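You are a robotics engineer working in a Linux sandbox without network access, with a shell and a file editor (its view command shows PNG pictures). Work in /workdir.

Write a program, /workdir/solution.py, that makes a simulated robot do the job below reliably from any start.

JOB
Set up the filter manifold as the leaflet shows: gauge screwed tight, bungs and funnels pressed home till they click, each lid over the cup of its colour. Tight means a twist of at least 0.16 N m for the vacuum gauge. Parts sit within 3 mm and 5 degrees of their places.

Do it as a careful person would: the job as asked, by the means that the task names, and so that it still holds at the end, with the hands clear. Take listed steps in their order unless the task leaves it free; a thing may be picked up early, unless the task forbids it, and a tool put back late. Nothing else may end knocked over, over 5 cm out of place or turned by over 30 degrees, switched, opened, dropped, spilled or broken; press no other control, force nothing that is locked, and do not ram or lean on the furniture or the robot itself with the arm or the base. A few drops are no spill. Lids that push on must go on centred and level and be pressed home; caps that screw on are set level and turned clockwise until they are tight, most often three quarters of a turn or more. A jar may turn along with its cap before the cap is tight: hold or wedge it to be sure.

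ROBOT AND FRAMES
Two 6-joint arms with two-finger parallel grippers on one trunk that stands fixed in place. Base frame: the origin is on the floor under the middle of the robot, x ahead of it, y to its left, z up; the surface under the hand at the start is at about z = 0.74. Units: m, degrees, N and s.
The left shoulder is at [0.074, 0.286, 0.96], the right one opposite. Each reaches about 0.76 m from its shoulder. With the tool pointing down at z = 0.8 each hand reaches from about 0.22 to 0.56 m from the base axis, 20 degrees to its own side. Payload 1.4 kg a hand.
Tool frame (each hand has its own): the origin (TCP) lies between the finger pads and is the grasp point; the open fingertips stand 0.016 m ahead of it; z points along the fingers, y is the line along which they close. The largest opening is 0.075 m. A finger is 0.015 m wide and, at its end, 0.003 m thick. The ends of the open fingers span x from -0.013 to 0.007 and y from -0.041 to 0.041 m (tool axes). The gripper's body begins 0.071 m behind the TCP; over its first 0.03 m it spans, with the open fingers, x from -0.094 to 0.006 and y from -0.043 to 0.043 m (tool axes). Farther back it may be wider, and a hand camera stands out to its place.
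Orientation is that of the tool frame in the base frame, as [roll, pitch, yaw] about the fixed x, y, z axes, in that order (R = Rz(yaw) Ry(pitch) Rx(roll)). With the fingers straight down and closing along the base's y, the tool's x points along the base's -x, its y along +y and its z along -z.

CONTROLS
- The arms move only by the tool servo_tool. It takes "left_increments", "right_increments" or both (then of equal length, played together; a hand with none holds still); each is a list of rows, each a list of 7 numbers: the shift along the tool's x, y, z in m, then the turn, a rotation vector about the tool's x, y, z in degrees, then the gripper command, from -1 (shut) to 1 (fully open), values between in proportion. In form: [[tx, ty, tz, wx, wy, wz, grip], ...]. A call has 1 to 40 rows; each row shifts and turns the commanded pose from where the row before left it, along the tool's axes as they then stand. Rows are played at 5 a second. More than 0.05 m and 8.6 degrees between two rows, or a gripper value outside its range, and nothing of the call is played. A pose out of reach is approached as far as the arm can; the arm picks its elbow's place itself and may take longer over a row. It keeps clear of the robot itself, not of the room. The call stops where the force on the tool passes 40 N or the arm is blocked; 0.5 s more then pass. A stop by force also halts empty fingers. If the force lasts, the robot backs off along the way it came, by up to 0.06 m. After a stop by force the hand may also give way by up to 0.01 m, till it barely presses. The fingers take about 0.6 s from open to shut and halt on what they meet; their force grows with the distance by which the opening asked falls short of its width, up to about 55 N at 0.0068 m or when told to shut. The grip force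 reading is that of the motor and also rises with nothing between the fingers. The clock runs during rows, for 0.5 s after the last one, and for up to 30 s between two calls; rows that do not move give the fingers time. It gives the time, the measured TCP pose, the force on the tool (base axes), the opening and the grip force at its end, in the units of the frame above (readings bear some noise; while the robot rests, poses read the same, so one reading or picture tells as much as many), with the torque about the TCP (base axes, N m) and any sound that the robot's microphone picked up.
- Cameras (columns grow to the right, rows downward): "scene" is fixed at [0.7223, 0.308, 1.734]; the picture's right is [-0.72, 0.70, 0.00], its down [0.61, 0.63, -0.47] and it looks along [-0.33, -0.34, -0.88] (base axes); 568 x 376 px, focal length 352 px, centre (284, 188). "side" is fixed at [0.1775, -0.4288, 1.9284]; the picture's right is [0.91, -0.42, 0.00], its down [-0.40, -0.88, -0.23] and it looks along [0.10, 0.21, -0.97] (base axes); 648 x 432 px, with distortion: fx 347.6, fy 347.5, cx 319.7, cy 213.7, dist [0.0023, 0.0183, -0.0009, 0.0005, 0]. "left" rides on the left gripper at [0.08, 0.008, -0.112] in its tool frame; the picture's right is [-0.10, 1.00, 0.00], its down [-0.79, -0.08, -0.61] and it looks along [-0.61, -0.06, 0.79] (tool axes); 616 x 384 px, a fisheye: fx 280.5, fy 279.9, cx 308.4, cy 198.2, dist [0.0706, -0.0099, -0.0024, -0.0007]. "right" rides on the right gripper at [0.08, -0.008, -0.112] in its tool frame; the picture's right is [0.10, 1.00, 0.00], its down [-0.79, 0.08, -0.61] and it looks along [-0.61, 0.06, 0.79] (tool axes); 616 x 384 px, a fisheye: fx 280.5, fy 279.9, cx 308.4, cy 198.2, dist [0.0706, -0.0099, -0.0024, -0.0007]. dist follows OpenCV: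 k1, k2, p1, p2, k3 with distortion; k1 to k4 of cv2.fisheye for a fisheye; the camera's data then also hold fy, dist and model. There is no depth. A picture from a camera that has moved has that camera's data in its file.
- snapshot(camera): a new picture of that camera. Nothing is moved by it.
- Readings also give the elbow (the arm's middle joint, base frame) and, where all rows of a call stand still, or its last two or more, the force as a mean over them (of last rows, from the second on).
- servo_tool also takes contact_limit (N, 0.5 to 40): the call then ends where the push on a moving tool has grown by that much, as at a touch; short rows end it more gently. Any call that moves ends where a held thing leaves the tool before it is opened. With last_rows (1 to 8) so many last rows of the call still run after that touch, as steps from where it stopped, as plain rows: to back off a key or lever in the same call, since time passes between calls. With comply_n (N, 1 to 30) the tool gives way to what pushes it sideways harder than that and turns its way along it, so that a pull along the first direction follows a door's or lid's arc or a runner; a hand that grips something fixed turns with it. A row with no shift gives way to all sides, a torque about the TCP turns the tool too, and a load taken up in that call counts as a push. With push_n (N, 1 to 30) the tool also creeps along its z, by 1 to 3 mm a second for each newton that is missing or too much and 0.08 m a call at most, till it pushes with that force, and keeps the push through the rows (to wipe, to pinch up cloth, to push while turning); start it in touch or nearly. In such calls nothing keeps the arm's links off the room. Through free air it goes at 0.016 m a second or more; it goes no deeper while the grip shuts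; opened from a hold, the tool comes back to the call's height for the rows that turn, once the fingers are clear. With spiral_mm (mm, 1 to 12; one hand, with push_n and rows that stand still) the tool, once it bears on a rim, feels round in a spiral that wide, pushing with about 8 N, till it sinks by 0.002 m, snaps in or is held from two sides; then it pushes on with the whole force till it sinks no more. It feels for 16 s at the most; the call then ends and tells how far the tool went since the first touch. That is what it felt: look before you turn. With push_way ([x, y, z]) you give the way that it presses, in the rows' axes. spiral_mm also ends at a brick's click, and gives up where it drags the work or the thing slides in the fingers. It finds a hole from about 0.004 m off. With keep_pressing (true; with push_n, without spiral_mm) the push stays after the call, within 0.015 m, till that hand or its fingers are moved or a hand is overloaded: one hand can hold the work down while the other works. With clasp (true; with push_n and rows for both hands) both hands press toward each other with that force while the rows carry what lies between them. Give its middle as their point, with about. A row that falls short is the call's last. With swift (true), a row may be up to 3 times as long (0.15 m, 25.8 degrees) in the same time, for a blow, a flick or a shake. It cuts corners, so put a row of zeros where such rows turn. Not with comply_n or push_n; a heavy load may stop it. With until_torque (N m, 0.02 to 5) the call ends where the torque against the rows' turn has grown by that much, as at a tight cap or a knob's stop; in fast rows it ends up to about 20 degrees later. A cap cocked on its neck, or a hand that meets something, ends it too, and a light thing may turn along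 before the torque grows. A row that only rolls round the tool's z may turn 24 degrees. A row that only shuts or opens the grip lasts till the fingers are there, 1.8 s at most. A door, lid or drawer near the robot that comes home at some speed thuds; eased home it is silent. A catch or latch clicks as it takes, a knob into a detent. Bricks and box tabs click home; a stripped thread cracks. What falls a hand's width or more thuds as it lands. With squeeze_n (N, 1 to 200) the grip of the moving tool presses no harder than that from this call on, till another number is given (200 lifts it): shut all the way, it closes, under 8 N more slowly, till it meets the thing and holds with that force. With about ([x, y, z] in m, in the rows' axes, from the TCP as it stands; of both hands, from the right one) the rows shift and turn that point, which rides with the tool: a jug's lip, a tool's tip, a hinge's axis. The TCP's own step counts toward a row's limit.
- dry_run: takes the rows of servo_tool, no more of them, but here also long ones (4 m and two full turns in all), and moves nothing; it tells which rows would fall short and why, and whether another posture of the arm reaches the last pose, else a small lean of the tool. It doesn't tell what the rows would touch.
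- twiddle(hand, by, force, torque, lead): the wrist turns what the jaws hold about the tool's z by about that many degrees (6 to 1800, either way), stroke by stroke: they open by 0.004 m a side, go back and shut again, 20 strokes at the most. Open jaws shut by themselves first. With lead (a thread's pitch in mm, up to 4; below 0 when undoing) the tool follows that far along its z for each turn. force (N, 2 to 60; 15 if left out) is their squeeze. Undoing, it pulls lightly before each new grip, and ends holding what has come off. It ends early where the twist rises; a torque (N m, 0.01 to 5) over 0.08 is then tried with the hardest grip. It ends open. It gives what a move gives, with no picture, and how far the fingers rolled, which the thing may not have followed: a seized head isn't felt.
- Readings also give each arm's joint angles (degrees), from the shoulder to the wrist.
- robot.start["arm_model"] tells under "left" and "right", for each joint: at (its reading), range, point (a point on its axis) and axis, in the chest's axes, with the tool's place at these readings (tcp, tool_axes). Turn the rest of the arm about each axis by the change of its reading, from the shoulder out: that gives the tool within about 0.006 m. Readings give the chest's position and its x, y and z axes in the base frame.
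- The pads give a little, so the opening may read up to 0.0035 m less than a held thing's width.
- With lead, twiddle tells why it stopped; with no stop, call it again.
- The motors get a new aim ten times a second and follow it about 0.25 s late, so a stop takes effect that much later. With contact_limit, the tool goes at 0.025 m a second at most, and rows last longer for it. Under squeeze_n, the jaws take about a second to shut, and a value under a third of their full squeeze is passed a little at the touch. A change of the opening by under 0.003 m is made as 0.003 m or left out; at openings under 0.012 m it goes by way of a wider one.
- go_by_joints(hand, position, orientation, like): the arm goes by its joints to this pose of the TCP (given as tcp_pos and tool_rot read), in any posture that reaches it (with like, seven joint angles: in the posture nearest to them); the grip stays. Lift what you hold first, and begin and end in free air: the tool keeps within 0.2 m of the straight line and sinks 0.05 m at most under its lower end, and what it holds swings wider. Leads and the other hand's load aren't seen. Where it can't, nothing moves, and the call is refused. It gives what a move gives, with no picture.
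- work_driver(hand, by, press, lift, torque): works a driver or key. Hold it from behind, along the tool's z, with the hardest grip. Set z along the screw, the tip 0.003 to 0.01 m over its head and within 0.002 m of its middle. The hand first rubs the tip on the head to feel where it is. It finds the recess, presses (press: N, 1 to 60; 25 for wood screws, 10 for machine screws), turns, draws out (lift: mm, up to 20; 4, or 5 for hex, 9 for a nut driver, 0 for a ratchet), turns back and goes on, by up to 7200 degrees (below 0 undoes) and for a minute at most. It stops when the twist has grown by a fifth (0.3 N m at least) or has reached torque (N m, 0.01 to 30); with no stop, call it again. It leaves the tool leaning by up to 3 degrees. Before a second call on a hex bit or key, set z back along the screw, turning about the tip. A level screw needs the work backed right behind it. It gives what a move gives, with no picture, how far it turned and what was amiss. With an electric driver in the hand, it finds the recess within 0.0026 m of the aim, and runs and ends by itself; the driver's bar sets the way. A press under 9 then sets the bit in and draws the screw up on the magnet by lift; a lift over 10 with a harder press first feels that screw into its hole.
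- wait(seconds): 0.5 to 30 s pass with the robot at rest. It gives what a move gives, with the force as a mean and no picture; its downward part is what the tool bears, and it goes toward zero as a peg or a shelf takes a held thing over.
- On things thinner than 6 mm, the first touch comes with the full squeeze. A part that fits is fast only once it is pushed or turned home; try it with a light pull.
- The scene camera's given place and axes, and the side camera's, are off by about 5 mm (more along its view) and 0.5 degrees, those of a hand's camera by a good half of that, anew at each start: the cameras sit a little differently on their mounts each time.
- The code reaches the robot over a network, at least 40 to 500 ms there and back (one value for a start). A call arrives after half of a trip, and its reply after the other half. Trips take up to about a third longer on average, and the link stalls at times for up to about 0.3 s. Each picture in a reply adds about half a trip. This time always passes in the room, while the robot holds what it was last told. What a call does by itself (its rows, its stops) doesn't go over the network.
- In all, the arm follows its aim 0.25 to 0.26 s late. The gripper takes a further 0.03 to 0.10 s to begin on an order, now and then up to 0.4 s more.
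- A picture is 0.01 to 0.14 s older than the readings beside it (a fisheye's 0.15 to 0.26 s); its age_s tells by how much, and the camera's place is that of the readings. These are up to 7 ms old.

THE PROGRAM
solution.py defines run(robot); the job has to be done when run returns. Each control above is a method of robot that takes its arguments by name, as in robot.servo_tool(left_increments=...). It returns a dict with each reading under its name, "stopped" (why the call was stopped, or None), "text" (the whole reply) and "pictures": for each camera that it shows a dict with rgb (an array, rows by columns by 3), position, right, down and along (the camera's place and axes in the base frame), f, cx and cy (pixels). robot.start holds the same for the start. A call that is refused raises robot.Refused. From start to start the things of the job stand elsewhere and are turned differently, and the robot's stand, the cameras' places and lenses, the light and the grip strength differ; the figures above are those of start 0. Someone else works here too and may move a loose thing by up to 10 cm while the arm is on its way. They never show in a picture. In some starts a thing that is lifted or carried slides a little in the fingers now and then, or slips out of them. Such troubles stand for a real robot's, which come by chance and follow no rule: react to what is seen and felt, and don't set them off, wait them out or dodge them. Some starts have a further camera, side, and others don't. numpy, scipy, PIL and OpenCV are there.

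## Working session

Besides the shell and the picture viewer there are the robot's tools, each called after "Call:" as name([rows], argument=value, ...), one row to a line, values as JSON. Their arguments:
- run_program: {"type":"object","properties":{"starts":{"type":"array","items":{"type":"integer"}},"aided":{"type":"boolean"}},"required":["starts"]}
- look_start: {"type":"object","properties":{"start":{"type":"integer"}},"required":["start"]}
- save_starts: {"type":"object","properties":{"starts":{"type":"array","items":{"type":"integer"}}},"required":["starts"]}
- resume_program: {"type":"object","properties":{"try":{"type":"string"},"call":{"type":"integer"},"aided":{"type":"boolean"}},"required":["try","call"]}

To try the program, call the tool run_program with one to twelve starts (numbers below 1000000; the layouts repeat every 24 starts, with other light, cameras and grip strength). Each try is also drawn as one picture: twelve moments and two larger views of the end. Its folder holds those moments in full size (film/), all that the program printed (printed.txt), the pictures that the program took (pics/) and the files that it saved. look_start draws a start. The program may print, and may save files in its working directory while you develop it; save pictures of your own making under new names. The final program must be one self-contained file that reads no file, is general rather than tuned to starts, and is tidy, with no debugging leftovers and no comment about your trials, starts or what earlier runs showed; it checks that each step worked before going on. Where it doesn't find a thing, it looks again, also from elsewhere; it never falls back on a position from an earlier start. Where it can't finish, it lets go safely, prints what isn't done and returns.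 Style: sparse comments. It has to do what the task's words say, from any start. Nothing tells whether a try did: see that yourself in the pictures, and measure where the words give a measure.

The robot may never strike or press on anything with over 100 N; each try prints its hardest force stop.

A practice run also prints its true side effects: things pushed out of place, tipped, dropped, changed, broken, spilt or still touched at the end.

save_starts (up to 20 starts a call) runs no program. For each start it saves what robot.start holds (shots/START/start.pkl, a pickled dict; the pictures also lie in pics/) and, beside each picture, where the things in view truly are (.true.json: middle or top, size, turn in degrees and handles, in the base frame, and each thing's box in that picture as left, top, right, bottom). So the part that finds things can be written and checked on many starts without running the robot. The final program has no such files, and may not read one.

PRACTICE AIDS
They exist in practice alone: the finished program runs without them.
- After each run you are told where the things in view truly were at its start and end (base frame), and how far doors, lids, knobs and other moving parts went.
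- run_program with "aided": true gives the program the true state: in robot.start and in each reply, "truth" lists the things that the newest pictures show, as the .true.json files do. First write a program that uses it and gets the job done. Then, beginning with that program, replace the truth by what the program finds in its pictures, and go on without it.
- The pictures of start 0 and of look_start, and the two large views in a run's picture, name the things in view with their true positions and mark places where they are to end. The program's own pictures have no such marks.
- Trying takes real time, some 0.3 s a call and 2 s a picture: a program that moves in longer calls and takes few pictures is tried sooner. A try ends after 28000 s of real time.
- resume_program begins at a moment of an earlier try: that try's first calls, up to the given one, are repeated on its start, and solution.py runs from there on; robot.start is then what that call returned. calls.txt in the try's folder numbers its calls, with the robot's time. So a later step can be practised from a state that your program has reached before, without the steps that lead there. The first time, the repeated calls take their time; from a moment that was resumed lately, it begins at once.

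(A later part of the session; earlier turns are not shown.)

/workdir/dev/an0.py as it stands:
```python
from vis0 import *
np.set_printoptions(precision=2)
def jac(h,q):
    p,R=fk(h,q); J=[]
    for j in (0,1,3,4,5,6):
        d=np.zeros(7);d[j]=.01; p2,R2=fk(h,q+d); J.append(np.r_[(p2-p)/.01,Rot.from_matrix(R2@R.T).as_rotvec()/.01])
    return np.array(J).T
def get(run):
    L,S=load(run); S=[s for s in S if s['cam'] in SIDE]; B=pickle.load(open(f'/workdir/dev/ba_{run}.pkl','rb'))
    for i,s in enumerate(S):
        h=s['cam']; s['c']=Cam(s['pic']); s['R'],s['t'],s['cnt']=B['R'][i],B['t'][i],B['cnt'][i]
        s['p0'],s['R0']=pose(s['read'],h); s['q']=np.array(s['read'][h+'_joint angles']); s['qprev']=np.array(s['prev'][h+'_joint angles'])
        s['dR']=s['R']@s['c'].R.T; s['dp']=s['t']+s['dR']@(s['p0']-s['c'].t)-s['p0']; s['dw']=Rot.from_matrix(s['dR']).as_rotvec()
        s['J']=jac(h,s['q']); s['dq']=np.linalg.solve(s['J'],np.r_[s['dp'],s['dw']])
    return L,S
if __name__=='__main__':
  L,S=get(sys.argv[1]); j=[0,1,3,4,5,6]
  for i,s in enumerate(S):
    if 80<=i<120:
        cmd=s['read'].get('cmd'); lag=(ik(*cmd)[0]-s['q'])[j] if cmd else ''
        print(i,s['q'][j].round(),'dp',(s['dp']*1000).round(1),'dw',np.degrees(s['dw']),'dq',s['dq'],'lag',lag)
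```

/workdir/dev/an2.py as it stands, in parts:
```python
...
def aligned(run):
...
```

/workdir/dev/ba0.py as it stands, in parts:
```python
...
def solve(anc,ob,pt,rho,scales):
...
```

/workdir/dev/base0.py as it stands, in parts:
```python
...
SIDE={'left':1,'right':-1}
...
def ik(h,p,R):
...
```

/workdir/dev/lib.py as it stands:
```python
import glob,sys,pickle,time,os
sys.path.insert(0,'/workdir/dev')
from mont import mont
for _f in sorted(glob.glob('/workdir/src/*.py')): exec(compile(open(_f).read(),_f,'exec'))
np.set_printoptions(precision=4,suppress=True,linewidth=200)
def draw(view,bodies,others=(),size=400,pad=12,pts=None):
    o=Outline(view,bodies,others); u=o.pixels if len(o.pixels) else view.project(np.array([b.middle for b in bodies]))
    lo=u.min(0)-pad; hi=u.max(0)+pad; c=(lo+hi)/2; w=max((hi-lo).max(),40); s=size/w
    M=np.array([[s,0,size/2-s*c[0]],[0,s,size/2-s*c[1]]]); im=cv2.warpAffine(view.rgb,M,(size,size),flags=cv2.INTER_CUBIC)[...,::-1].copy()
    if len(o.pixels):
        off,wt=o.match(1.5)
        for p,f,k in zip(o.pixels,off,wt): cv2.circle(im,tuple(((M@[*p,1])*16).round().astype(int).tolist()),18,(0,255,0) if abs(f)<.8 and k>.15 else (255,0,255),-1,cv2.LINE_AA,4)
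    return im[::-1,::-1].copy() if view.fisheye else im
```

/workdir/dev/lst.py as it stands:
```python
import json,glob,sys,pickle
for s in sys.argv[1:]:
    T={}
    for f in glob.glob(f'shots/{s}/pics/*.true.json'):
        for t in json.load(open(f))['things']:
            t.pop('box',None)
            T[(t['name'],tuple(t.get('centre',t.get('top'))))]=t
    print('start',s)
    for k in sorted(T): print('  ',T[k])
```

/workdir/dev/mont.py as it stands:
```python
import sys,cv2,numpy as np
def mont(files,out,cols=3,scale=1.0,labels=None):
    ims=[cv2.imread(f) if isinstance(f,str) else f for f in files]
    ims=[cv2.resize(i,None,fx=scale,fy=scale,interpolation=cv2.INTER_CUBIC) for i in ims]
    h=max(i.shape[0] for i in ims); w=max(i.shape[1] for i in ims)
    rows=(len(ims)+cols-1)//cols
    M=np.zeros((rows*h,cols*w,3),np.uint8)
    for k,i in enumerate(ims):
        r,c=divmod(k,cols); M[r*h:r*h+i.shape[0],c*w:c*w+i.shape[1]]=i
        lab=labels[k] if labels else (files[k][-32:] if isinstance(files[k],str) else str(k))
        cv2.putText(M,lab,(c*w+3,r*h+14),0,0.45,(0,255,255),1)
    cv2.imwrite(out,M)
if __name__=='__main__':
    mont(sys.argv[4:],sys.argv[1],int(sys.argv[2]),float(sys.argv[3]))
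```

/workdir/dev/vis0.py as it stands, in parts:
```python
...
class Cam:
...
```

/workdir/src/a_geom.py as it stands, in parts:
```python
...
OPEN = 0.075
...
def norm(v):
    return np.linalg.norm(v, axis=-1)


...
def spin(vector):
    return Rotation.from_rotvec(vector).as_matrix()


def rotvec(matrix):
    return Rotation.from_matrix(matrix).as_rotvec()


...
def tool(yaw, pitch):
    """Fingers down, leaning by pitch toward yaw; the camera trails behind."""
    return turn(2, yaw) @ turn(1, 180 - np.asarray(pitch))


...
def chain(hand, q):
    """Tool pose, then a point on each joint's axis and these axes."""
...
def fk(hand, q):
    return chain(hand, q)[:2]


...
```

```bash
cd /workdir; cat dev/vis0.py dev/ba0.py dev/an2.py dev/cal0.py; cat solution.py | tail -40
```

```text
import numpy as np, cv2, pickle, sys
sys.path.insert(0,'/workdir/dev')
from base0 import *
from mont import mont
np.set_printoptions(precision=4,suppress=True,linewidth=200)
class Cam:
    def __init__(s,d):
        s.d=d; s.t=np.array(d['position'],float)
        u,_,v=np.linalg.svd(np.array([d['right'],d['down'],d['along']]).T); s.R=u@v
        s.f=np.array([d['f'],d.get('fy',d['f'])]); s.c=np.array([d['cx'],d['cy']]); s.k=d.get('dist'); s.model=d.get('model')
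    def proj(s,P): return s.pix((np.asarray(P)-s.t)@s.R)
    def pix(s,X):
        if s.model=='fisheye':
            r=np.hypot(X[...,0],X[...,1])+1e-12; th=np.arctan2(r,X[...,2]); t2=np.minimum(th*th,2.4); k=s.k
            xy=X[...,:2]*(th*(1+t2*(k[0]+t2*(k[1]+t2*(k[2]+t2*k[3]))))/r)[...,None]
        else:
            xy=X[...,:2]/X[...,2:]
            if s.k is not None:
                k=s.k;x,y=xy[...,0],xy[...,1];r2=x*x+y*y;g=1+r2*(k[0]+r2*(k[1]+r2*k[4]))
                xy=np.stack([x*g+2*k[2]*x*y+k[3]*(r2+2*x*x),y*g+k[2]*(r2+2*y*y)+2*k[3]*x*y],-1)
        return xy*s.f+s.c
def load(run):
    L=pickle.load(open(f'/workdir/runs/{run}/log.pkl','rb')); out=[]; last=L[0][2]; prev=last
    for i,(n,k,r) in enumerate(L):
        if n=='snapshot':
            c=k['camera']; out.append(dict(i=i,cam=c,pic=r['pictures'][c],read=last,prev=prev))
        elif 'time' in r: prev=last;last=r
    return L,out
def lookat(cam,rgb,P,half,n=400,up=(0,0,1)):
    z=np.array(P)-cam.t; z/=np.linalg.norm(z); x=np.cross(z,up); x/=np.linalg.norm(x); y=np.cross(z,x)
    g=np.linspace(-half,half,n); G=np.array(P)+g[None,:,None]*x+g[:,None,None]*y
    return cv2.remap(rgb,cam.proj(G).astype(np.float32),None,cv2.INTER_CUBIC)
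def rays(c,uv):
    xy=(np.asarray(uv,float)-c.c)/c.f
    if c.model=='fisheye':
        rd=np.hypot(xy[...,0],xy[...,1])+1e-12; th=np.linspace(0,1.5,600); t2=th*th;k=c.k
        th=np.interp(rd,th*(1+t2*(k[0]+t2*(k[1]+t2*(k[2]+t2*k[3])))),th)
        return np.concatenate([xy*(np.sin(th)/rd)[...,None],np.cos(th)[...,None]],-1)
    if c.k is not None: xy=cv2.undistortPoints(xy.reshape(-1,1,2),np.eye(3),np.array(c.k)).reshape(xy.shape)
    v=np.concatenate([xy,np.ones_like(xy[...,:1])],-1); return v/np.linalg.norm(v,axis=-1,keepdims=True)
def skew(v):
    o=np.zeros(v.shape+(3,)); o[...,0,1]=-v[...,2];o[...,0,2]=v[...,1];o[...,1,0]=v[...,2];o[...,1,2]=-v[...,0];o[...,2,0]=-v[...,1];o[...,2,1]=v[...,0];return o
from vis0 import *
import scipy.sparse as sp, time
from scipy.sparse.csgraph import connected_components
run=sys.argv[1]
L,S=load(run); S=[s for s in S if s['cam'] in SIDE]
masks={}
for h in SIDE:
    st=np.array([cv2.cvtColor(s['pic']['rgb'],cv2.COLOR_RGB2GRAY) for s in S if s['cam']==h and s['read'][h+'_finger_gap']>.07])
    m=(np.percentile(st,80,axis=0)>75).astype(np.uint8); masks[h]=cv2.erode(m,np.ones((11,11)))
sift=cv2.SIFT_create(600,contrastThreshold=.03,enable_precise_upscale=True)
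t=time.time()
for s in S:
    s['c']=Cam(s['pic']); m=masks[s['cam']].copy()
    if s['read'][s['cam']+'_finger_gap']<.07: m[145:,200:420]=0
    k,d=sift.detectAndCompute(cv2.cvtColor(s['pic']['rgb'],cv2.COLOR_RGB2GRAY),m)
    s['uv']=np.array([p.pt for p in k]); s['d']=np.sqrt(d/d.sum(1,keepdims=True)); s['v']=rays(s['c'],s['uv']); s['w']=s['v']@s['c'].R.T
print('sift',time.time()-t,len(S),np.mean([len(s['uv']) for s in S]))
off=np.cumsum([0]+[len(s['uv']) for s in S]); img=np.repeat(np.arange(len(S)),np.diff(off)); V=np.concatenate([s['v'] for s in S])
M=[]
for i,a in enumerate(S):
    for j in range(i):
        b=S[j]; D=a['d']@b['d'].T; k=D.argmax(1); best=D[np.arange(len(k)),k]; ok=D.argmax(0)[k]==np.arange(len(k)); D[np.arange(len(k)),k]=0
        ok&=((1-best)<.5*(1-D.max(1)))&(best>.93)
        if ok.sum()>=8: M.append(np.stack([off[i]+np.nonzero(ok)[0],off[j]+k[ok]],1))
M=np.concatenate(M); print('match',time.time()-t,len(M))
Rc=np.array([s['c'].R for s in S]); tc=np.array([s['c'].t for s in S]); Rc0,tc0=Rc.copy(),tc.copy()
def pairerr():
    W=np.einsum('nij,nj->ni',Rc[img],V); a,b=W[M[:,0]],W[M[:,1]]; base=tc[img[M[:,0]]]-tc[img[M[:,1]]]
    c1,c2=np.cross(b,a),np.cross(b,base); rho=np.clip(-(c1*c2).sum(1)/((c2*c2).sum(1)+1e-12),0,10)
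    p=a+rho[:,None]*base; p/=np.linalg.norm(p,axis=1,keepdims=True); return np.linalg.norm(p-b,axis=1),rho
def solve(anc,ob,pt,rho,scales):
    global Rc,tc
    n=len(S); A=tc[img[anc]].copy(); D=np.einsum('nij,nj->ni',Rc[img[anc]],V[anc]); m=len(anc); ci=img[ob]
    for sc in scales:
        base=A[pt]-tc[ci]; p=D[pt]+rho[pt,None]*base; l=np.linalg.norm(p,axis=1,keepdims=True); p/=l
        w=np.einsum('nij,nj->ni',Rc[ci],V[ob]); e=p-w; Pj=(np.eye(3)-p[:,:,None]*p[:,None])/l[...,None]
        wt=1/np.sqrt(sc**2+(e*e).sum(1))
        Jc=np.concatenate([skew(w),-Pj*rho[pt,None,None]],2)*wt[:,None,None]
        b1=np.cross(D,[.3,.5,.81]);b1/=np.linalg.norm(b1,axis=1,keepdims=True);b2=np.cross(D,b1)
        Jp=Pj@np.stack([b1[pt],b2[pt],base],2)*wt[:,None,None]; r=(e*wt[:,None]).ravel()
        JC=sp.bsr_matrix((Jc,ci,np.arange(len(ob)+1)),shape=(3*len(ob),6*n)); JP=sp.bsr_matrix((Jp,pt,np.arange(len(ob)+1)),shape=(3*len(ob),3*m))
        H=np.zeros((m,3,3)); np.add.at(H,pt,Jp.transpose(0,2,1)@Jp); H+=np.diag([1,1,.5])
        Hi=sp.bsr_matrix((np.linalg.inv(H),np.arange(m),np.arange(m+1)))
        Wm=JC.T@JP; pr=np.tile([1/.06]*3+[1/.012]*3,n)**2; x=np.concatenate([Rot.from_matrix(Rc@Rc0.transpose(0,2,1)).as_rotvec(),tc-tc0],1).ravel()
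        WH=Wm@Hi
        dx=-np.linalg.solve((JC.T@JC-WH@Wm.T).toarray()+np.diag(pr),JC.T@r-WH@(JP.T@r)+pr*x)
        dp=-(Hi@(JP.T@r+Wm.T@dx)).reshape(-1,3); dx=dx.reshape(-1,6)
        Rc=Rot.from_rotvec(dx[:,:3]).as_matrix()@Rc; tc=tc+dx[:,3:]; D+=dp[:,:1]*b1+dp[:,1:2]*b2; D/=np.linalg.norm(D,axis=1,keepdims=True); rho=np.clip(rho+dp[:,2],0,12)
    en=np.linalg.norm(e,axis=1)*280; print(len(ob),m,'med px',np.median(en),(en<1).mean())
    return np.bincount(ci[en<1],minlength=n)
e,rho=pairerr(); k=np.nonzero(e<.2)[0]
pid=img[M[k,0]]*1000+img[M[k,1]]; cnt=np.bincount(pid)[pid]; k=k[np.random.rand(len(k))<8/cnt]
solve(M[k,0],M[k].T.ravel(),np.tile(np.arange(len(k)),2),rho[k],[.05,.03,.02,.01,.01,.005,.005,.003,.003,.002])
for th in (.008,.004):
    e,rho=pairerr(); k=e<th
    nc,lab=connected_components(sp.coo_matrix((np.ones(k.sum()),M[k].T),shape=(len(V),)*2),directed=False)
    sz=np.bincount(lab); ob=np.nonzero(sz[lab]>=3)[0]; u,first,pt=np.unique(lab[ob],return_index=True,return_inverse=True)
    bl=np.linalg.norm(tc[img[M[k,0]]]-tc[img[M[k,1]]],axis=1)**2+1e-9
    r0=(np.bincount(lab[M[k,0]],rho[k]*bl,nc)/(np.bincount(lab[M[k,0]],bl,nc)+1e-12))[u]
    cnt=solve(ob[first],ob,pt,r0,[.01,.005,.003,.002,.002,.0015,.0015,.0015])
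print(cnt)
pickle.dump(dict(R=Rc,t=tc,cnt=cnt,masks=masks),open(f'/workdir/dev/ba_{run}.pkl','wb'))
from an0 import *
def aligned(run):
    L,S=get(run); A=[];b=[]
    for s in S:
        if s['cnt']<45: continue
        p=s['p0']-[.4,0,.9]; G=np.zeros((6,7)); G[:3,:3]=np.eye(3)*.01; G[:3,3:6]=-skew(p)*.1; G[3:,3:6]=np.eye(3)*.1; G[:3,6]=(s['t']-[.4,0,.9])*.1
        Mo=np.zeros((6,6)); Mo[:3,:3]=s['R0']*.001; Mo[:3,3:]=-skew(s['p0']-s['c'].t)@s['R0']*.003; Mo[3:,3:]=s['R0']*.003
        X=np.concatenate([s['J'],Mo],1); Z=0*X
        A.append(np.concatenate([G]+([X,Z] if s['cam']=='left' else [Z,X]),1)); b.append(np.r_[s['dp'],s['dw']])
    w=np.array([1000]*3+[200]*3); A=np.concatenate([a*w[:,None] for a in A]); b=np.concatenate([x*w for x in b])
    x=np.linalg.solve(A.T@A+np.eye(A.shape[1])*.2,A.T@b); RG=Rot.from_rotvec(x[3:6]*.1).as_matrix()
    for s in S:
        s['c'].R=RG.T@s['R']; s['c'].t=RG.T@(s['t']-[.4,0,.9]-x[:3]*.01)/(1+x[6]*.1)+[.4,0,.9]
    return L,[s for s in S if s['cnt']>=45]
def grid(im,half,step=.005):
    im=im[...,::-1].copy(); n=len(im)
    for g in np.arange(-20,21):
        u=int(round((g*step/half+1)/2*(n-1))); l=10 if g%2==0 else 5
        cv2.line(im,(u,0),(u,l),(0,0,255),1);cv2.line(im,(u,n),(u,n-l),(0,0,255),1); cv2.line(im,(0,u),(l,u),(0,0,255),1)
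    return im
if __name__=='__main__':
    C={}
    for run in ('004_start0','004_start6','004_start7'):
        L,S=aligned(run); masks=pickle.load(open(f'/workdir/dev/ba_{run}.pkl','rb'))['masks']
        T=[(t['name'].split()[-1],np.array(t['centre'])) for t in L[0][2]['truth']]; m=T[0][1]
        T+=[('port',m+[0,-.125,.02]),('cup',m+[0,.135,.02]),('plate',m+[0,.17,-.01])]
        T.append(('gauge',np.array({'0':[.335,-.583,.76],'6':[.39,-.37,.76],'7':[.36,-.15,.76]}[run[-1]])))
        for s in S:
            c=s['c']
            for n,p in T:
                u=c.proj(p+.02*np.r_[np.eye(3),-np.eye(3)]).round().astype(int)
                if u.min()<0 or u[:,0].max()>615 or u[:,1].max()>383 or not masks[s['cam']][u[:,1],u[:,0]].all(): continue
                d=np.linalg.norm(p-c.t); el=np.degrees(np.arcsin((c.t-p)[2]/d))
                C.setdefault(n,[]).append((d*(1+el/25),d,el,c,s['pic']['rgb'],p))
    ims=[];lab=[]
    for n in ('bung','support','lid','gauge','port','cup','plate','funnel'):
        _,d,el,c,rgb,p=min(C[n],key=lambda x:x[0]); half=.07 if n in('plate','funnel') else .05
        ims.append(grid(lookat(c,rgb,p,half),half)); lab.append('%s d=%.2f el=%.0f'%(n,d,el))
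    mont(ims,'/workdir/view/m1.png',4,1,lab)
from an2 import *
def model(run):
    L,S=aligned(run); X={}
    def basis(h,q,p0,R0,t):
        Mo=np.zeros((6,6)); Mo[:3,:3]=R0*.001; Mo[3:,3:]=R0*.003; J=jac(h,q)
        return np.concatenate([J,Mo,J[:,3:4]*(J[2,3]*57.3/.24)],1)
    for h in SIDE:
        A=[];b=[]
        for s in S:
            if s['cam']!=h: continue
            c0=Cam(s['pic']); dR=s['c'].R@c0.R.T
            A.append(basis(h,s['q'],s['p0'],s['R0'],c0.t)); b.append(np.r_[s['c'].t+dR@(s['p0']-c0.t)-s['p0'],Rot.from_matrix(dR).as_rotvec()])
        w=np.array([1000]*3+[300]*3); A=np.concatenate([a*w[:,None] for a in A]); b=np.concatenate([x*w for x in b])
        X[h]=np.linalg.solve(A.T@A+np.eye(13)*.2,A.T@b)
    def true(read,h):
        p,R=pose(read,h); d=basis(h,np.array(read[h+'_joint angles']),p,R,None)@X[h]; dR=Rot.from_rotvec(d[3:]).as_matrix()
        return p+d[:3],dR@R,dR,p
    def cam(s):
        c=Cam(s['pic']); p,R,dR,p0=true(s['read'],s['cam']); c.R=dR@c.R; c.t=p+dR@(c.t-p0); return c
    return true,cam
if __name__=='__main__':
    true,cam=model('004_start0'); L,S=load('006_start0'); ims=[]
    for i in (36,41,43,48,54,59):
        s=S[i]; c=cam(s); o='left' if s['cam']=='right' else 'right'; p,R,_,_=true(s['read'],o)
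        e=R.T@(c.t-p); k=0 if abs(e[1])>abs(e[0]) else 1
        a=np.arange(-.13,.13,.0005); z=np.arange(-.2,.03,.0005)
        G=p+a[None,:,None]*R[:,k]+z[:,None,None]*R[:,2]+(-.03*R[:,0] if k else 0)
        im=cv2.remap(s['pic']['rgb'],c.proj(G).astype(np.float32),None,cv2.INTER_CUBIC); im=(255*(im/255)**.55).astype(np.uint8)[...,::-1].copy()
        for u in range(-12,13,2):
            for w in range(-20,3,2): cv2.circle(im,((u+13)*20,(w+20)*20),1 if (u%10 or w%10) else 3,(0,0,255),-1)
        cv2.putText(im,'xy'[k]+str(e.round(2)),(30,14),0,.5,(0,255,255)); ims.append(im)
    mont(ims,'/workdir/view/m1.png',3)
            P,RR=fk(s.h,q0+np.linspace(0,1,n+1)[:,None]*(q1-q0))
            if np.linalg.norm(np.diff(P,axis=0),axis=1).max()<.048 and np.degrees(Rot.from_matrix(RR[:-1].transpose(0,2,1)@RR[1:]).magnitude()).max()<8.4: break
        return s.play(P[1:],RR[1:],**k)
    def lmove(s,p,R=None,step=.02,**k):
        R=s.R if R is None else R; p=np.array(p,float)
        rv=Rot.from_matrix(s.R.T@R).as_rotvec()
        n=int(max(1,np.ceil(np.linalg.norm(p-s.p)/step),np.ceil(np.degrees(np.linalg.norm(rv))/8)))
        t=np.linspace(0,1,n+1)[1:,None]
        return s.play(s.p+t*(p-s.p),s.R@Rot.from_rotvec(t*rv).as_matrix(),**k)
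    def sync(s,p,R):
        r=s.rb.go_by_joints(hand=s.h,position=list(map(float,p)),orientation=rpy(R)); s.p,s.R=np.array(p),R; s.last=r; return r
    def setgrip(s,g,**k):
        s.grip=g; return s.play([s.p],[s.R],**k)
    def park(s):
        return s.jmove(np.array([.25,.52*SIDE[s.h],1.0]),tool(45*SIDE[s.h],0))
    def snap(s): return s.rb.snapshot(camera=s.h)['pictures'][s.h]
def run(robot):
    rb=Rec(robot); v=np.array
    try:
        A={h:Arm(rb,h) for h in SIDE}; l,r=A['left'],A['right']
        for a in A.values(): a.sync(a.p-[0,0,.01],tool(0,0)); a.park()
        def visit(a,lst):
            for p,y,ph in lst:
                if min(ik(a.h,v([p[0],p[1],z]),tool(y,ph))[1] for z in (.9,p[2]))<1: print('skip',p); continue
                a.jmove(v([p[0],p[1],.90]),tool(y,ph)); a.snap(); a.lmove(p); a.snap(); a.lmove([p[0],p[1],.9])
        visit(l,[([.44,.16,.775],5,45),([.52,.015,.775],-32,45),([.485,.16,.80],0,0),([.52,.16,.80],0,10),([.66,.14,.785],-20,45),([.49,-.07,.80],-90,45),([.49,-.17,.86],-50,40)])
        l.park()
        visit(r,[([.335,-.53,.78],-90,45),([.335,-.585,.81],-90,20),([.335,-.61,.81],-90,0),([.39,-.6,.815],-90,50),([.30,-.70,.825],-90,20),([.30,-.73,.825],-60,0),([.43,-.42,.81],0,50),([.43,-.33,.82],0,50),([.43,-.16,.82],0,50),
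                 ([.5,-.42,.845],0,20),([.51,-.33,.85],0,10),([.51,-.24,.85],0,10),([.51,-.16,.85],0,10),([.47,-.5,.85],90,35)])
        r.park()
        for (a,b,sg) in ((l,r,1),(r,l,-1)):
            a.jmove(v([.36,.12*sg,1.0]),tool(-75*sg,50))
            for y,ph in ((0,0),(45,0),(90,0),(135,0),(-45,0),(-80,0),(90,40),(0,40),(0,-30)):
                p=v([.40,-.12*sg,.87]); 
                if ik(b.h,p,tool(y*sg,ph))[1]<1: continue
                b.jmove(p,tool(y*sg,ph)); a.snap(); b.snap()
                if (y,ph) in((90,0),(0,0)): b.setgrip(-1); a.snap(); b.setgrip(1)
            b.park(); a.park()
        for c in rb.start['pictures']: rb.snapshot(camera=c)
    finally: rb.save()
```

View /workdir/start0/pics/000_scene.png

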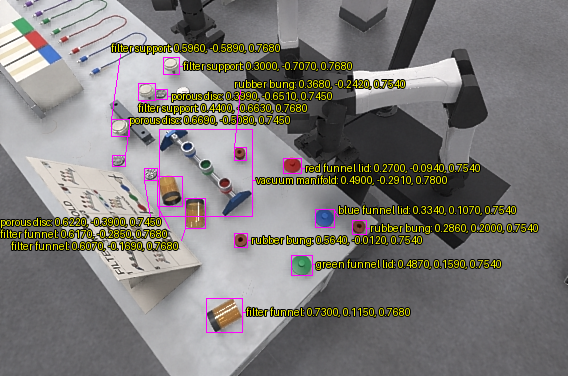

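View /workdir/view/m1.png

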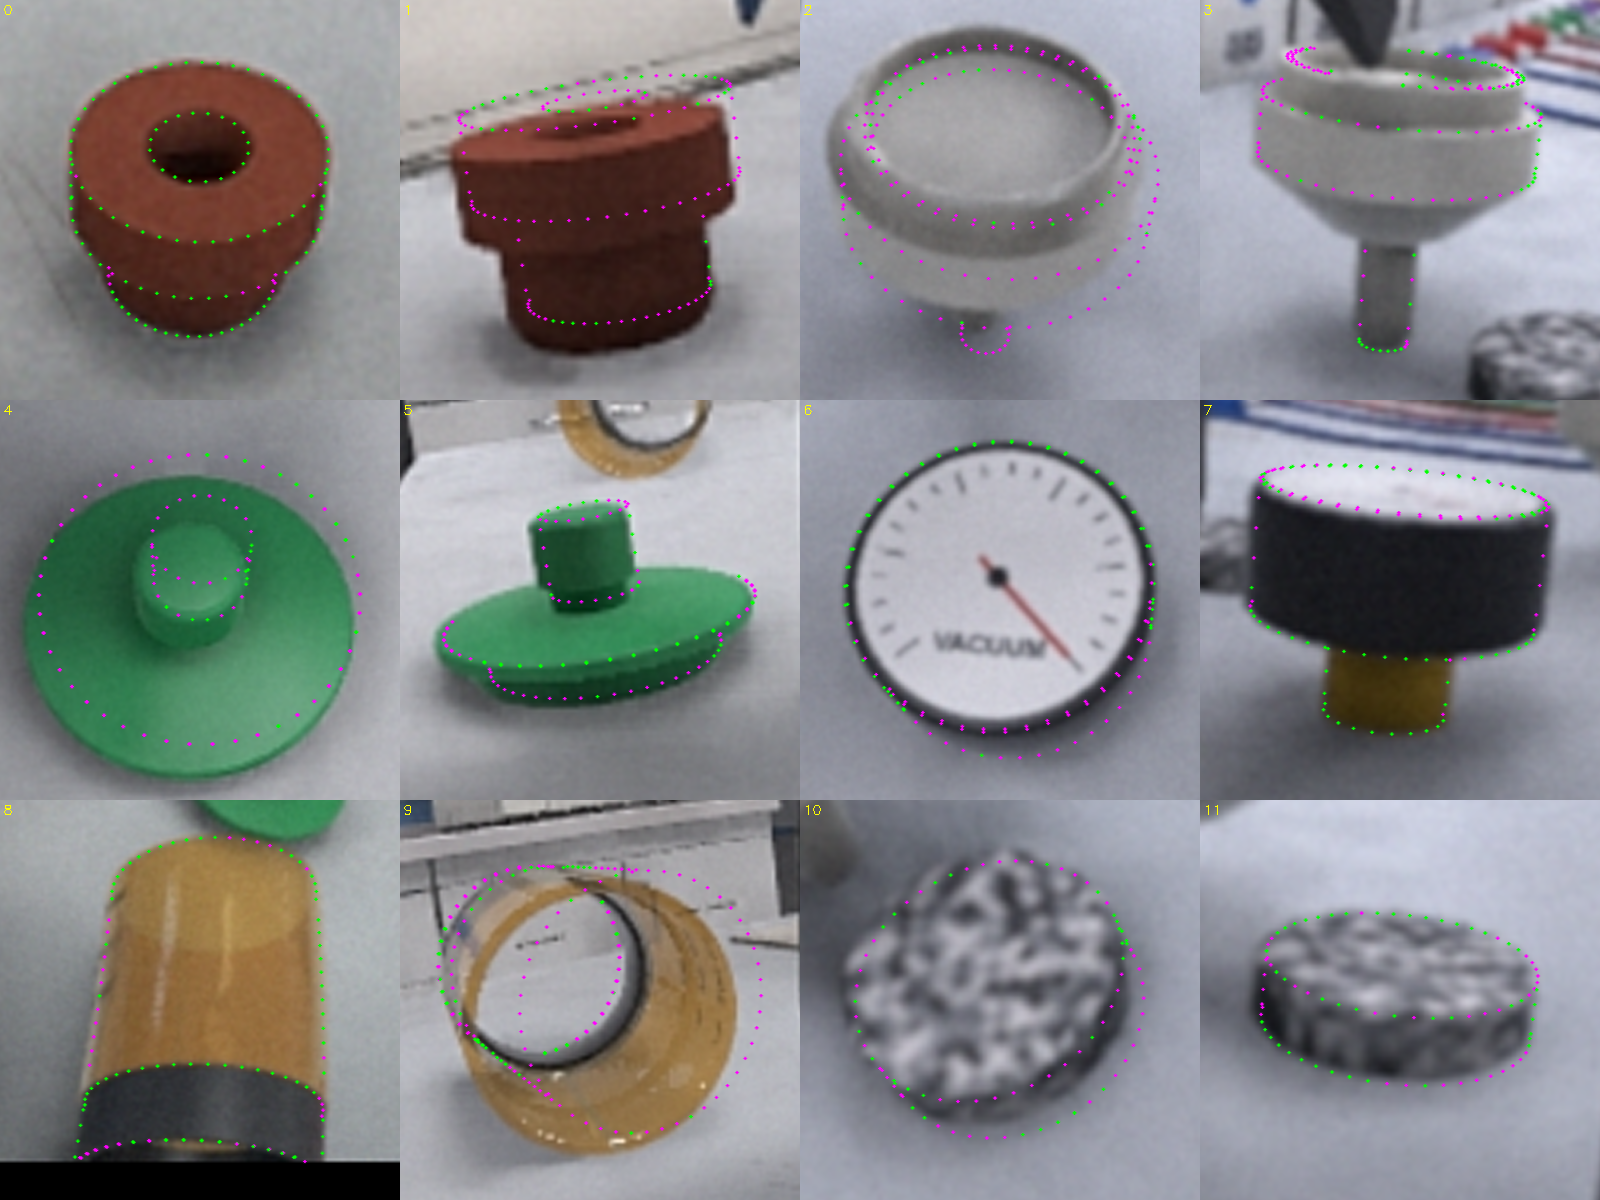

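```bash
cd /workdir; export OMP_NUM_THREADS=1 OPENBLAS_NUM_THREADS=1; cat dev/an0.py; python3 dev/lst.py 0; cat > dev/t4.py <<'E'
import cal0,an2,vis0
from lib import *
for run in ('004_start0','004_start6','004_start7'):
  L,S=an2.aligned(run)
  for h in SIDE:
    A=[];b=[];E=[]
    for s in S:
        if s['cam']!=h: continue
        c0=vis0.Cam(s['pic']); dR=s['c'].R@c0.R.T
        q,m=ik(h,s['p0'],s['R0']); p,R,P,W=chain(h,q); E.append(np.r_[q-np.delete(s['q'],2),norm(p-s['p0']),norm(rotvec(R@s['R0'].T))])
        J=np.radians(np.concatenate([np.cross(W,p-P),W],1).T)
        Mo=np.zeros((6,6)); Mo[:3,:3]=R*.001; Mo[3:,3:]=R*.003
        A.append(np.concatenate([J,Mo,J[:,3:4]*(J[2,3]*57.3/.24)],1)); b.append(np.r_[s['c'].t+dR@(s['p0']-c0.t)-s['p0'],rotvec(dR)])
    w=np.array([1000]*3+[300]*3); A=np.concatenate([a*w[:,None] for a in A]); b=np.concatenate([x*w for x in b])
    x=np.linalg.solve(A.T@A+np.eye(13)*.2,A.T@b); print(run,h,x.round(3).tolist(),np.abs(E).max(0))
E
python3 dev/t4.py
```

```text
from vis0 import *
np.set_printoptions(precision=2)
def jac(h,q):
    p,R=fk(h,q); J=[]
    for j in (0,1,3,4,5,6):
        d=np.zeros(7);d[j]=.01; p2,R2=fk(h,q+d); J.append(np.r_[(p2-p)/.01,Rot.from_matrix(R2@R.T).as_rotvec()/.01])
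    return np.array(J).T
def get(run):
    L,S=load(run); S=[s for s in S if s['cam'] in SIDE]; B=pickle.load(open(f'/workdir/dev/ba_{run}.pkl','rb'))
    for i,s in enumerate(S):
        h=s['cam']; s['c']=Cam(s['pic']); s['R'],s['t'],s['cnt']=B['R'][i],B['t'][i],B['cnt'][i]
        s['p0'],s['R0']=pose(s['read'],h); s['q']=np.array(s['read'][h+'_joint angles']); s['qprev']=np.array(s['prev'][h+'_joint angles'])
        s['dR']=s['R']@s['c'].R.T; s['dp']=s['t']+s['dR']@(s['p0']-s['c'].t)-s['p0']; s['dw']=Rot.from_matrix(s['dR']).as_rotvec()
        s['J']=jac(h,s['q']); s['dq']=np.linalg.solve(s['J'],np.r_[s['dp'],s['dw']])
    return L,S
if __name__=='__main__':
  L,S=get(sys.argv[1]); j=[0,1,3,4,5,6]
  for i,s in enumerate(S):
    if 80<=i<120:
        cmd=s['read'].get('cmd'); lag=(ik(*cmd)[0]-s['q'])[j] if cmd else ''
        print(i,s['q'][j].round(),'dp',(s['dp']*1000).round(1),'dw',np.degrees(s['dw']),'dq',s['dq'],'lag',lag)
start 0
   {'name': 'blue funnel lid', 'centre': [0.334, 0.107, 0.754], 'size': [0.058, 0.058, 0.028], 'yaw': 166.0, 'tilt': 0, 'foot_top_z': [0.74, 0.768]}
   {'name': 'filter funnel', 'centre': [0.607, -0.169, 0.768], 'size': [0.056, 0.056, 0.075], 'yaw': -127.0, 'tilt': 90, 'foot_top_z': [0.74, 0.796]}
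   {'name': 'filter funnel', 'centre': [0.617, -0.285, 0.768], 'size': [0.056, 0.056, 0.075], 'yaw': 69.0, 'tilt': 90, 'foot_top_z': [0.74, 0.796]}
   {'name': 'filter funnel', 'centre': [0.73, 0.115, 0.768], 'size': [0.056, 0.056, 0.075], 'yaw': -15.0, 'tilt': 90, 'foot_top_z': [0.74, 0.796]}
   {'name': 'filter support', 'centre': [0.3, -0.707, 0.768], 'size': [0.054, 0.054, 0.056], 'yaw': 155.0, 'tilt': 0, 'foot_top_z': [0.74, 0.796]}
   {'name': 'filter support', 'centre': [0.44, -0.663, 0.768], 'size': [0.054, 0.054, 0.056], 'yaw': 84.0, 'tilt': 0, 'foot_top_z': [0.74, 0.796]}
   {'name': 'filter support', 'centre': [0.596, -0.589, 0.768], 'size': [0.054, 0.054, 0.056], 'yaw': 72.0, 'tilt': 0, 'foot_top_z': [0.74, 0.796]}
   {'name': 'green funnel lid', 'centre': [0.487, 0.159, 0.754], 'size': [0.058, 0.058, 0.028], 'yaw': -76.0, 'tilt': 0, 'foot_top_z': [0.74, 0.768]}
   {'name': 'porous disc', 'centre': [0.399, -0.651, 0.745], 'size': [0.04, 0.04, 0.01], 'yaw': 163.0, 'tilt': 0, 'foot_top_z': [0.74, 0.75]}
   {'name': 'porous disc', 'centre': [0.622, -0.39, 0.745], 'size': [0.04, 0.04, 0.01], 'yaw': -45.0, 'tilt': 0, 'foot_top_z': [0.74, 0.75]}
   {'name': 'porous disc', 'centre': [0.669, -0.508, 0.745], 'size': [0.04, 0.04, 0.01], 'yaw': -21.0, 'tilt': 0, 'foot_top_z': [0.74, 0.75]}
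   {'name': 'red funnel lid', 'centre': [0.27, -0.094, 0.754], 'size': [0.058, 0.058, 0.028], 'yaw': 87.0, 'tilt': 0, 'foot_top_z': [0.74, 0.768]}
   {'name': 'rubber bung', 'centre': [0.286, 0.2, 0.754], 'size': [0.038, 0.038, 0.028], 'yaw': -140.0, 'tilt': 0, 'foot_top_z': [0.74, 0.768]}
   {'name': 'rubber bung', 'centre': [0.368, -0.242, 0.754], 'size': [0.038, 0.038, 0.028], 'yaw': -176.0, 'tilt': 0, 'foot_top_z': [0.74, 0.768]}
   {'name': 'rubber bung', 'centre': [0.564, -0.012, 0.754], 'size': [0.038, 0.038, 0.028], 'yaw': -9.0, 'tilt': 0, 'foot_top_z': [0.74, 0.768]}
   {'name': 'vacuum manifold', 'centre': [0.49, -0.291, 0.78], 'size': [0.363, 0.11, 0.08], 'yaw': -90.0, 'tilt': 0, 'foot_top_z': [0.74, 0.82]}
004_start0 left [-0.841, 0.837, -0.341, 0.89, -0.342, -5.46, 0.338, -0.307, -2.321, 1.347, -0.2, 0.979, -0.788] [0.1212 0.1018 0.1892 0.1694 0.1804 0.1209 0.     0.    ]
004_start0 right [1.873, 0.785, -0.698, -0.57, 2.802, -1.513, -0.685, -0.818, -2.353, 0.653, -1.319, -0.152, -0.572] [0.0914 0.1135 0.174  0.1673 0.0974 0.1304 0.     0.    ]
004_start6 left [-0.204, 0.324, 0.381, 3.302, 2.411, 2.643, -2.457, 1.453, -3.145, -1.298, -1.62, -0.646, -0.95] [0.1107 0.1091 0.1312 0.1427 0.1725 0.0922 0.     0.    ]
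004_start6 right [1.484, 0.358, 0.082, 2.105, 2.271, 0.661, -1.396, 1.572, 1.136, -0.48, 0.274, -0.094, -0.741] [0.0875 0.1202 0.1596 0.103  0.1107 0.1156 0.     0.    ]
004_start7 left [-0.143, 0.707, -0.274, 2.197, 0.949, -0.282, 1.309, 1.973, -3.912, 0.239, 1.51, -0.212, -0.495] [0.0974 0.1112 0.1629 0.1701 0.0957 0.1719 0.     0.    ]
004_start7 right [0.095, 0.522, -0.404, 1.301, -0.908, 0.509, 0.348, -1.287, -0.728, 0.221, 0.741, 0.257, -0.5] [0.0799 0.1143 0.1871 0.1855 0.1034 0.1583 0.     0.    ]
```

```bash
cd /workdir; cat > dev/exp_base.py <<'E'
import pickle
CAL={'left':[-0.841, 0.837, -0.341, 0.89, -0.342, -5.46,-0.788],'right':[1.873, 0.785, -0.698, -0.57, 2.802, -1.513,-0.572]}
LOG=open('log.txt','w'); v=np.array
np.set_printoptions(precision=4,suppress=True,linewidth=200)
def log(*a): print(*a,file=LOG,flush=True)
def pose(r,h): return np.array(r[h+'_tcp_pos']),Rotation.from_euler('xyz',r[h+'_tool_rot'],degrees=True).as_matrix()
class Rec:
    def __init__(s,robot): s.r=robot;s.log=[];s.Refused=robot.Refused;s.start=robot.start;s.last=robot.start;s.n=0
    def __getattr__(s,n):
        def f(**k):
            s.n+=1
            r=getattr(s.r,n)(**k)
            if 'time' in r: s.last=r
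            s.log.append((s.n,n,k,{a:b for a,b in r.items() if a!='pictures'}))
            return r
        return f
    def save(s): pickle.dump(s.log,open('log.pkl','wb'))
class Arm:
    def __init__(s,rb,h):
        s.rb,s.h,s.grip=rb,h,1; s.cp,s.cR=pose(rb.start,h); s.p,s.R=s.true(s.cp,s.cR)
    def delta(s,q):
        p,R,P,W=chain(s.h,q); d=np.array(CAL[s.h][:6]); d[3]+=CAL[s.h][6]*np.cross(W[3],p-P[3])[2]/.24; return d
    def true(s,p,R): q,_=ik(s.h,p,R); return fk(s.h,q+s.delta(q))
    def read(s,p,R): q,_=ik(s.h,p,R); return fk(s.h,q-s.delta(q))
    def now(s): return s.true(*pose(s.rb.last,s.h))
    def rep(s,tag,text=False):
        r=s.rb.last;h=s.h;p,R=s.now()
        log(s.rb.n,tag,'t',r['time'],'p',(p*1000).round(1),'cmd-p',((s.p-p)*1000).round(1),'rot',np.degrees(rotvec(R@s.R.T)).round(1),'F',r[h+'_ft_force'],'M',r[h+'_moment'],'gap',r[h+'_finger_gap'],r[h+'_grasp_force'],r['stopped'] or '')
        t=[l for l in r['text'].splitlines() if not l.startswith(('left_','right_','chest','time'))]
        if t: log('     TEXT',' | '.join(t))
    def play(s,P,RR,**k):
        rows=[]
        for p,R in zip(P,RR):
            s.p,s.R=np.array(p),R; p,R=s.read(s.p,R)
            rows.append([*(s.cR.T@(p-s.cp)).tolist(),*np.degrees(rotvec(s.cR.T@R)).tolist(),s.grip]);s.cp,s.cR=p,R
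        rows=np.round(rows,6).tolist()
        for i in range(0,len(rows),40): r=s.rb.servo_tool(**{s.h+'_increments':rows[i:i+40]},**k)
        return r
    def jmove(s,p,R,**k):
        q0,_=ik(s.h,s.p,s.R);q1,m=ik(s.h,v(p),R)
        assert m>0,(p,q1)
        for n in range(1,200):
            P,RR=fk(s.h,q0+np.linspace(0,1,n+1)[:,None]*(q1-q0))
            if norm(np.diff(P,axis=0)).max()<.046 and np.degrees(Rotation.from_matrix(RR[:-1].transpose(0,2,1)@RR[1:]).magnitude()).max()<8.2: break
        return s.play(P[1:],RR[1:],**k)
    def lmove(s,p,R=None,step=.02,**k):
        R=s.R if R is None else R; p=np.array(p,float); rv=rotvec(s.R.T@R)
        n=int(max(1,np.ceil(norm(p-s.p)/step),np.ceil(np.degrees(norm(rv))/8))); t=np.linspace(0,1,n+1)[1:,None]
        return s.play(s.p+t*(p-s.p),s.R@spin(t*rv),**k)
    def sync(s,p=None,R=None):
        p=s.now()[0] if p is None else v(p); R=s.R if R is None else R
        cp,cR=s.read(p,R)
        r=s.rb.go_by_joints(hand=s.h,position=cp.tolist(),orientation=Rotation.from_matrix(cR).as_euler('xyz',degrees=True).tolist()); s.p,s.R,s.cp,s.cR=p,R,cp,cR; return r
    def adopt(s): s.cp,s.cR=pose(s.rb.last,s.h); s.p,s.R=s.now()
    def still(s,n,**k): return s.rb.servo_tool(**{s.h+'_increments':[[0]*6+[s.grip]]*n},**k)
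    def setgrip(s,g,**k): s.grip=2*g/OPEN-1; return s.still(1,**k)
    def park(s): return s.jmove(np.array([.25,.52*SIDE[s.h],1.0]),tool(45*SIDE[s.h],0))
    def snap(s,name=None,cam=None):
        r=s.rb.snapshot(camera=cam or s.h)
        if name:
            T=[t for t in r['truth'] if name in t['name']]
            if T: t=min(T,key=lambda t:norm(t['centre']-s.now()[0])); log('   ',s.rb.n,'truth',t['name'],t['centre'],t['yaw'],t['tilt'])
        return r
    def pick(s,p,R,gap,sq,name):
        p=v(p); s.grip=2*gap/OPEN-1; s.jmove([p[0],p[1],.92],R); s.lmove(p+[0,0,.03]); s.lmove(p,step=.008); s.rep('at'); s.snap(name)
        s.setgrip(0,squeeze_n=sq); s.rep('shut'); s.snap(name); s.lmove([p[0],p[1],.92]); s.rep('lifted'); s.snap(name)
def begin(robot):
    rb=Rec(robot); l,r=Arm(rb,'left'),Arm(rb,'right')
    for a in (l,r): a.sync(a.p-[0,0,.01],tool(0,0))
    return rb,l,r
E
cat > dev/e1.py <<'E'
def run(robot):
    rb,l,r=begin(robot); l.park()
    try:
        port=v([.49,-.291-.1236,.81])
        r.pick([.335,-.583,.74+.030],tool(-45,0),.07,30,None)
        for y in (0,30,60,90,-40,-70,-100): log(y,ik('right',port+[0,0,.03],tool(y,0)),ik('right',port+[0,0,.06],tool(y,0))[1])
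        r.jmove([.44,-.41,.92],tool(-15,0)); r.jmove(port+[0,0,.045],tool(-15,0)); r.rep('over'); r.snap('manifold')
        r.lmove(port+[0,0,.033]); r.rep('near'); r.snap()
        r.still(10,push_n=5,spiral_mm=4); r.rep('spiral'); r.snap('manifold')
        for i in range(3):
            x=rb.twiddle(hand='right',by=720,force=20,torque=.25,lead=1.3); r.rep('twiddle'); r.snap('manifold')
        r.adopt(); r.setgrip(.075); r.lmove(r.p+[0,0,.05]); r.snap('manifold'); r.sync([.43,-.42,.88],tool(0,45)); r.snap(); r.lmove([.43,-.42,.83]); r.snap()
    finally: rb.save()
E
cat src/a_geom.py dev/exp_base.py dev/e1.py > solution.py; cat > dev/t5.py <<'E'
from lib import *
port=np.array([.49,-.291-.1236,.81])
for y in (-15,0,30,60,90,-40,-70,-100): print(y,ik('right',port+[0,0,.03],tool(y,0)),ik('right',port+[0,0,.06],tool(y,0))[1])
print(ik('right',np.array([.44,-.41,.92]),tool(-15,0)))
E
python3 dev/t5.py
```

```text
-15 (array([-14.93  ,  55.7963,  54.3615,  69.8421,  90.    ,   0.07  ]), array(18.1579)) 11.849012834767436
0 (array([-13.5917,  55.352 ,  55.1919,  69.4561,  90.    , -13.5917]), array(18.5439)) 12.283458057410812
30 (array([-11.1897,  52.1342,  61.1532,  66.7126,  90.    , -41.1897]), array(21.2874)) 15.291369931680961
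60 (array([ -9.6055,  47.0727,  70.3325,  62.5948,  90.    , -69.6055]), array(25.4052)) 19.617109534959866
90 (array([ -9.324 ,  41.6721,  79.8385,  58.4894,  90.    , -99.324 ]), array(18.676)) 18.676020912880816
-40 (array([-17.1257,  54.5703,  56.6488,  68.7809,  90.    ,  22.8743]), array(19.2191)) 13.035826498541155
-70 (array([-19.3106,  50.5465,  64.0592,  65.3943,  90.    ,  50.6894]), array(22.6057)) 16.69707911210736
-100 (array([-20.5021,  45.2163,  73.6351,  61.1485,  90.    ,  79.4979]), array(26.8515)) 21.096273897682437
(array([-16.0298,  39.3477,  65.2887,  75.3636,  90.    ,  -1.0298]), array(12.6364))
```

Call:
run_program(starts=[0], aided=true)

```text
start 0: the program ran to its end; ended at 81 s after 31 calls; force stops 0; side effects: none; picture: runs/007_start0/film.png
truly, at the start (base frame, m): vacuum manifold middle [0.49, -0.291, 0.78], turned -90.0 degrees; filter support middle [0.44, -0.663, 0.768], turned 84.0 degrees; porous disc middle [0.669, -0.508, 0.745], turned -21.0 degrees; red funnel lid middle [0.27, -0.094, 0.754], turned 87.0 degrees; filter support middle [0.3, -0.707, 0.768], turned 155.0 degrees; porous disc middle [0.622, -0.39, 0.745], turned -45.0 degrees; green funnel lid middle [0.487, 0.159, 0.754], turned -76.0 degrees; filter support middle [0.596, -0.589, 0.768], turned 72.0 degrees; porous disc middle [0.399, -0.651, 0.745], turned 163.0 degrees; blue funnel lid middle [0.334, 0.107, 0.754], turned 166.0 degrees; rubber bung middle [0.564, -0.012, 0.754], turned -9.0 degrees; filter funnel middle [0.617, -0.285, 0.768], turned 69.0 degrees; rubber bung middle [0.286, 0.2, 0.754], turned -140.0 degrees; filter funnel middle [0.73, 0.115, 0.768], turned -15.0 degrees; rubber bung middle [0.368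, -0.242, 0.754], turned -176.0 degrees; filter funnel middle [0.607, -0.169, 0.768], turned -127.0 degrees
truly, at the end (base frame, m): vacuum manifold middle [0.49, -0.291, 0.78], turned -90.0 degrees; filter support middle [0.44, -0.663, 0.768], turned 84.0 degrees; porous disc middle [0.669, -0.508, 0.745], turned -21.0 degrees; red funnel lid middle [0.27, -0.094, 0.754], turned 87.0 degrees; filter support middle [0.3, -0.707, 0.768], turned 155.0 degrees; porous disc middle [0.622, -0.39, 0.745], turned -45.0 degrees; green funnel lid middle [0.487, 0.159, 0.754], turned -76.0 degrees; filter support middle [0.596, -0.589, 0.768], turned 72.0 degrees; porous disc middle [0.399, -0.651, 0.745], turned 163.0 degrees; blue funnel lid middle [0.334, 0.107, 0.754], turned 166.0 degrees; rubber bung middle [0.564, -0.012, 0.754], turned -9.0 degrees; filter funnel middle [0.617, -0.285, 0.768], turned 69.0 degrees; rubber bung middle [0.286, 0.2, 0.754], turned -140.0 degrees; filter funnel middle [0.73, 0.115, 0.768], turned -15.0 degrees; rubber bung middle [0.368, -0.242, 0.754], turned -176.0 degrees; filter funnel middle [0.607, -0.169, 0.768], turned -127.0 degrees
```

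```bash
cd /workdir; cat runs/007_start0/log.txt | grep -v array; ls runs/007_start0/pics; python3 dev/mont.py view/m1.png 3 0.9 $(ls runs/007_start0/pics/*right.png | tail -n +2)
```

```text
6 at t 9.9 p [ 336.2 -579.1  771.9] cmd-p [-1.2 -3.9 -1.9] rot [ 0.9 -0.5  0.3] F [1.5, 1.3, 2.3] M [0.08, -0.08, 0.04] gap 0.0702 0.5 
     TEXT right joints allow a turn about the tool's z of: [120.0, -120.0]
8 shut t 13.2 p [ 333.3 -576.5  772.9] cmd-p [ 1.7 -6.5 -2.9] rot [1.5 0.3 0.1] F [2.0, -0.8, 4.0] M [-0.02, -0.09, 0.02] gap 0.0222 27.3 
     TEXT right joints allow a turn about the tool's z of: [120.0, -120.0]
10 lifted t 15.7 p [ 335.6 -582.5  917.6] cmd-p [-0.6 -0.5  2.4] rot [ 0.3  0.1 -0.1] F [0.6, 0.6, -2.8] M [0.0, 0.0, 0.04] gap 0.02 27.2 
     TEXT right joints allow a turn about the tool's z of: [120.0, -120.0]
13 over t 18.6 p [ 489.3 -417.2  856.5] cmd-p [ 0.7  2.6 -1.5] rot [ 0.1 -0.3  0.2] F [-7.1, 1.7, -1.1] M [0.0, 0.04, 0.05] gap 0.02 27.2 
     TEXT right joints allow a turn about the tool's z of: [120.0, -120.0]
    14 truth vacuum manifold [0.49, -0.291, 0.78] -90.0 0
15 near t 19.6 p [ 490.  -416.   846.1] cmd-p [-0.   1.4 -3.1] rot [ 0.1 -0.5  0.2] F [-0.7, -0.5, -0.2] M [0.0, 0.03, 0.03] gap 0.02 27.1 
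     TEXT right joints allow a turn about the tool's z of: [120.0, -120.0]
17 spiral t 41.7 p [ 499.9 -418.8  810.2] cmd-p [-9.9  4.2 32.8] rot [ 0.3 -1.9 -0.3] F [-0.6, 0.8, 5.6] M [0.07, 0.03, -0.05] gap 0.0198 25.9 
     TEXT right joints allow a turn about the tool's z of: [120.0, -120.0] | the right tool went since the first touch: [0.0001, 0.0001, -0.0002]
    18 truth vacuum manifold [0.49, -0.291, 0.78] -90.0 0
19 twiddle t 59.1 p [ 499.6 -415.4  801.5] cmd-p [-9.6  0.8 41.5] rot [ -0.2   0.5 -41.5] F [0.7, 0.4, 0.8] M [0.04, 0.05, -0.07] gap 0.0139 16.6 the grip shut on nothing
     TEXT fingers rolled: 9.0 | strokes: 1 | stopped: the grip shut on nothing
    20 truth vacuum manifold [0.49, -0.291, 0.78] -90.0 0
21 twiddle t 72.6 p [ 498.1 -420.4  801.6] cmd-p [-8.1  5.8 41.4] rot [ -1.4  -0.6 -71.6] F [1.5, -0.8, -0.1] M [-0.08, 0.0, 0.02] gap 0.0235 0.1 the twist at the wrist rose to the torque asked for
     TEXT fingers rolled: 30.0 | strokes: 2 | stopped: the twist at the wrist rose to the torque asked for
    22 truth vacuum manifold [0.49, -0.291, 0.78] -90.0 0
23 twiddle t 74.8 p [ 499.1 -424.2  800.9] cmd-p [-9.1  9.6 42.1] rot [ -2.3  -1.3 -71.6] F [1.2, -1.1, -0.8] M [0.03, 0.0, -0.01] gap 0.0 36.8 the grip shut on nothing
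     TEXT fingers rolled: 0.0 | strokes: 0 | stopped: the grip shut on nothing
    24 truth vacuum manifold [0.49, -0.291, 0.78] -90.0 0
    27 truth vacuum manifold [0.49, -0.291, 0.78] -90.0 0
000_left.json
000_left.png
000_right.json
000_right.png
000_scene.json
000_scene.png
000_side.json
000_side.png
008_right.json
008_right.png
011_right.json
011_right.png
013_right.json
013_right.png
017_right.json
017_right.png
019_right.json
019_right.png
022_right.json
022_right.png
025_right.json
025_right.png
028_right.json
028_right.png
030_right.json
030_right.png
033_right.json
033_right.png
036_right.json
036_right.png
038_right.json
038_right.png
```

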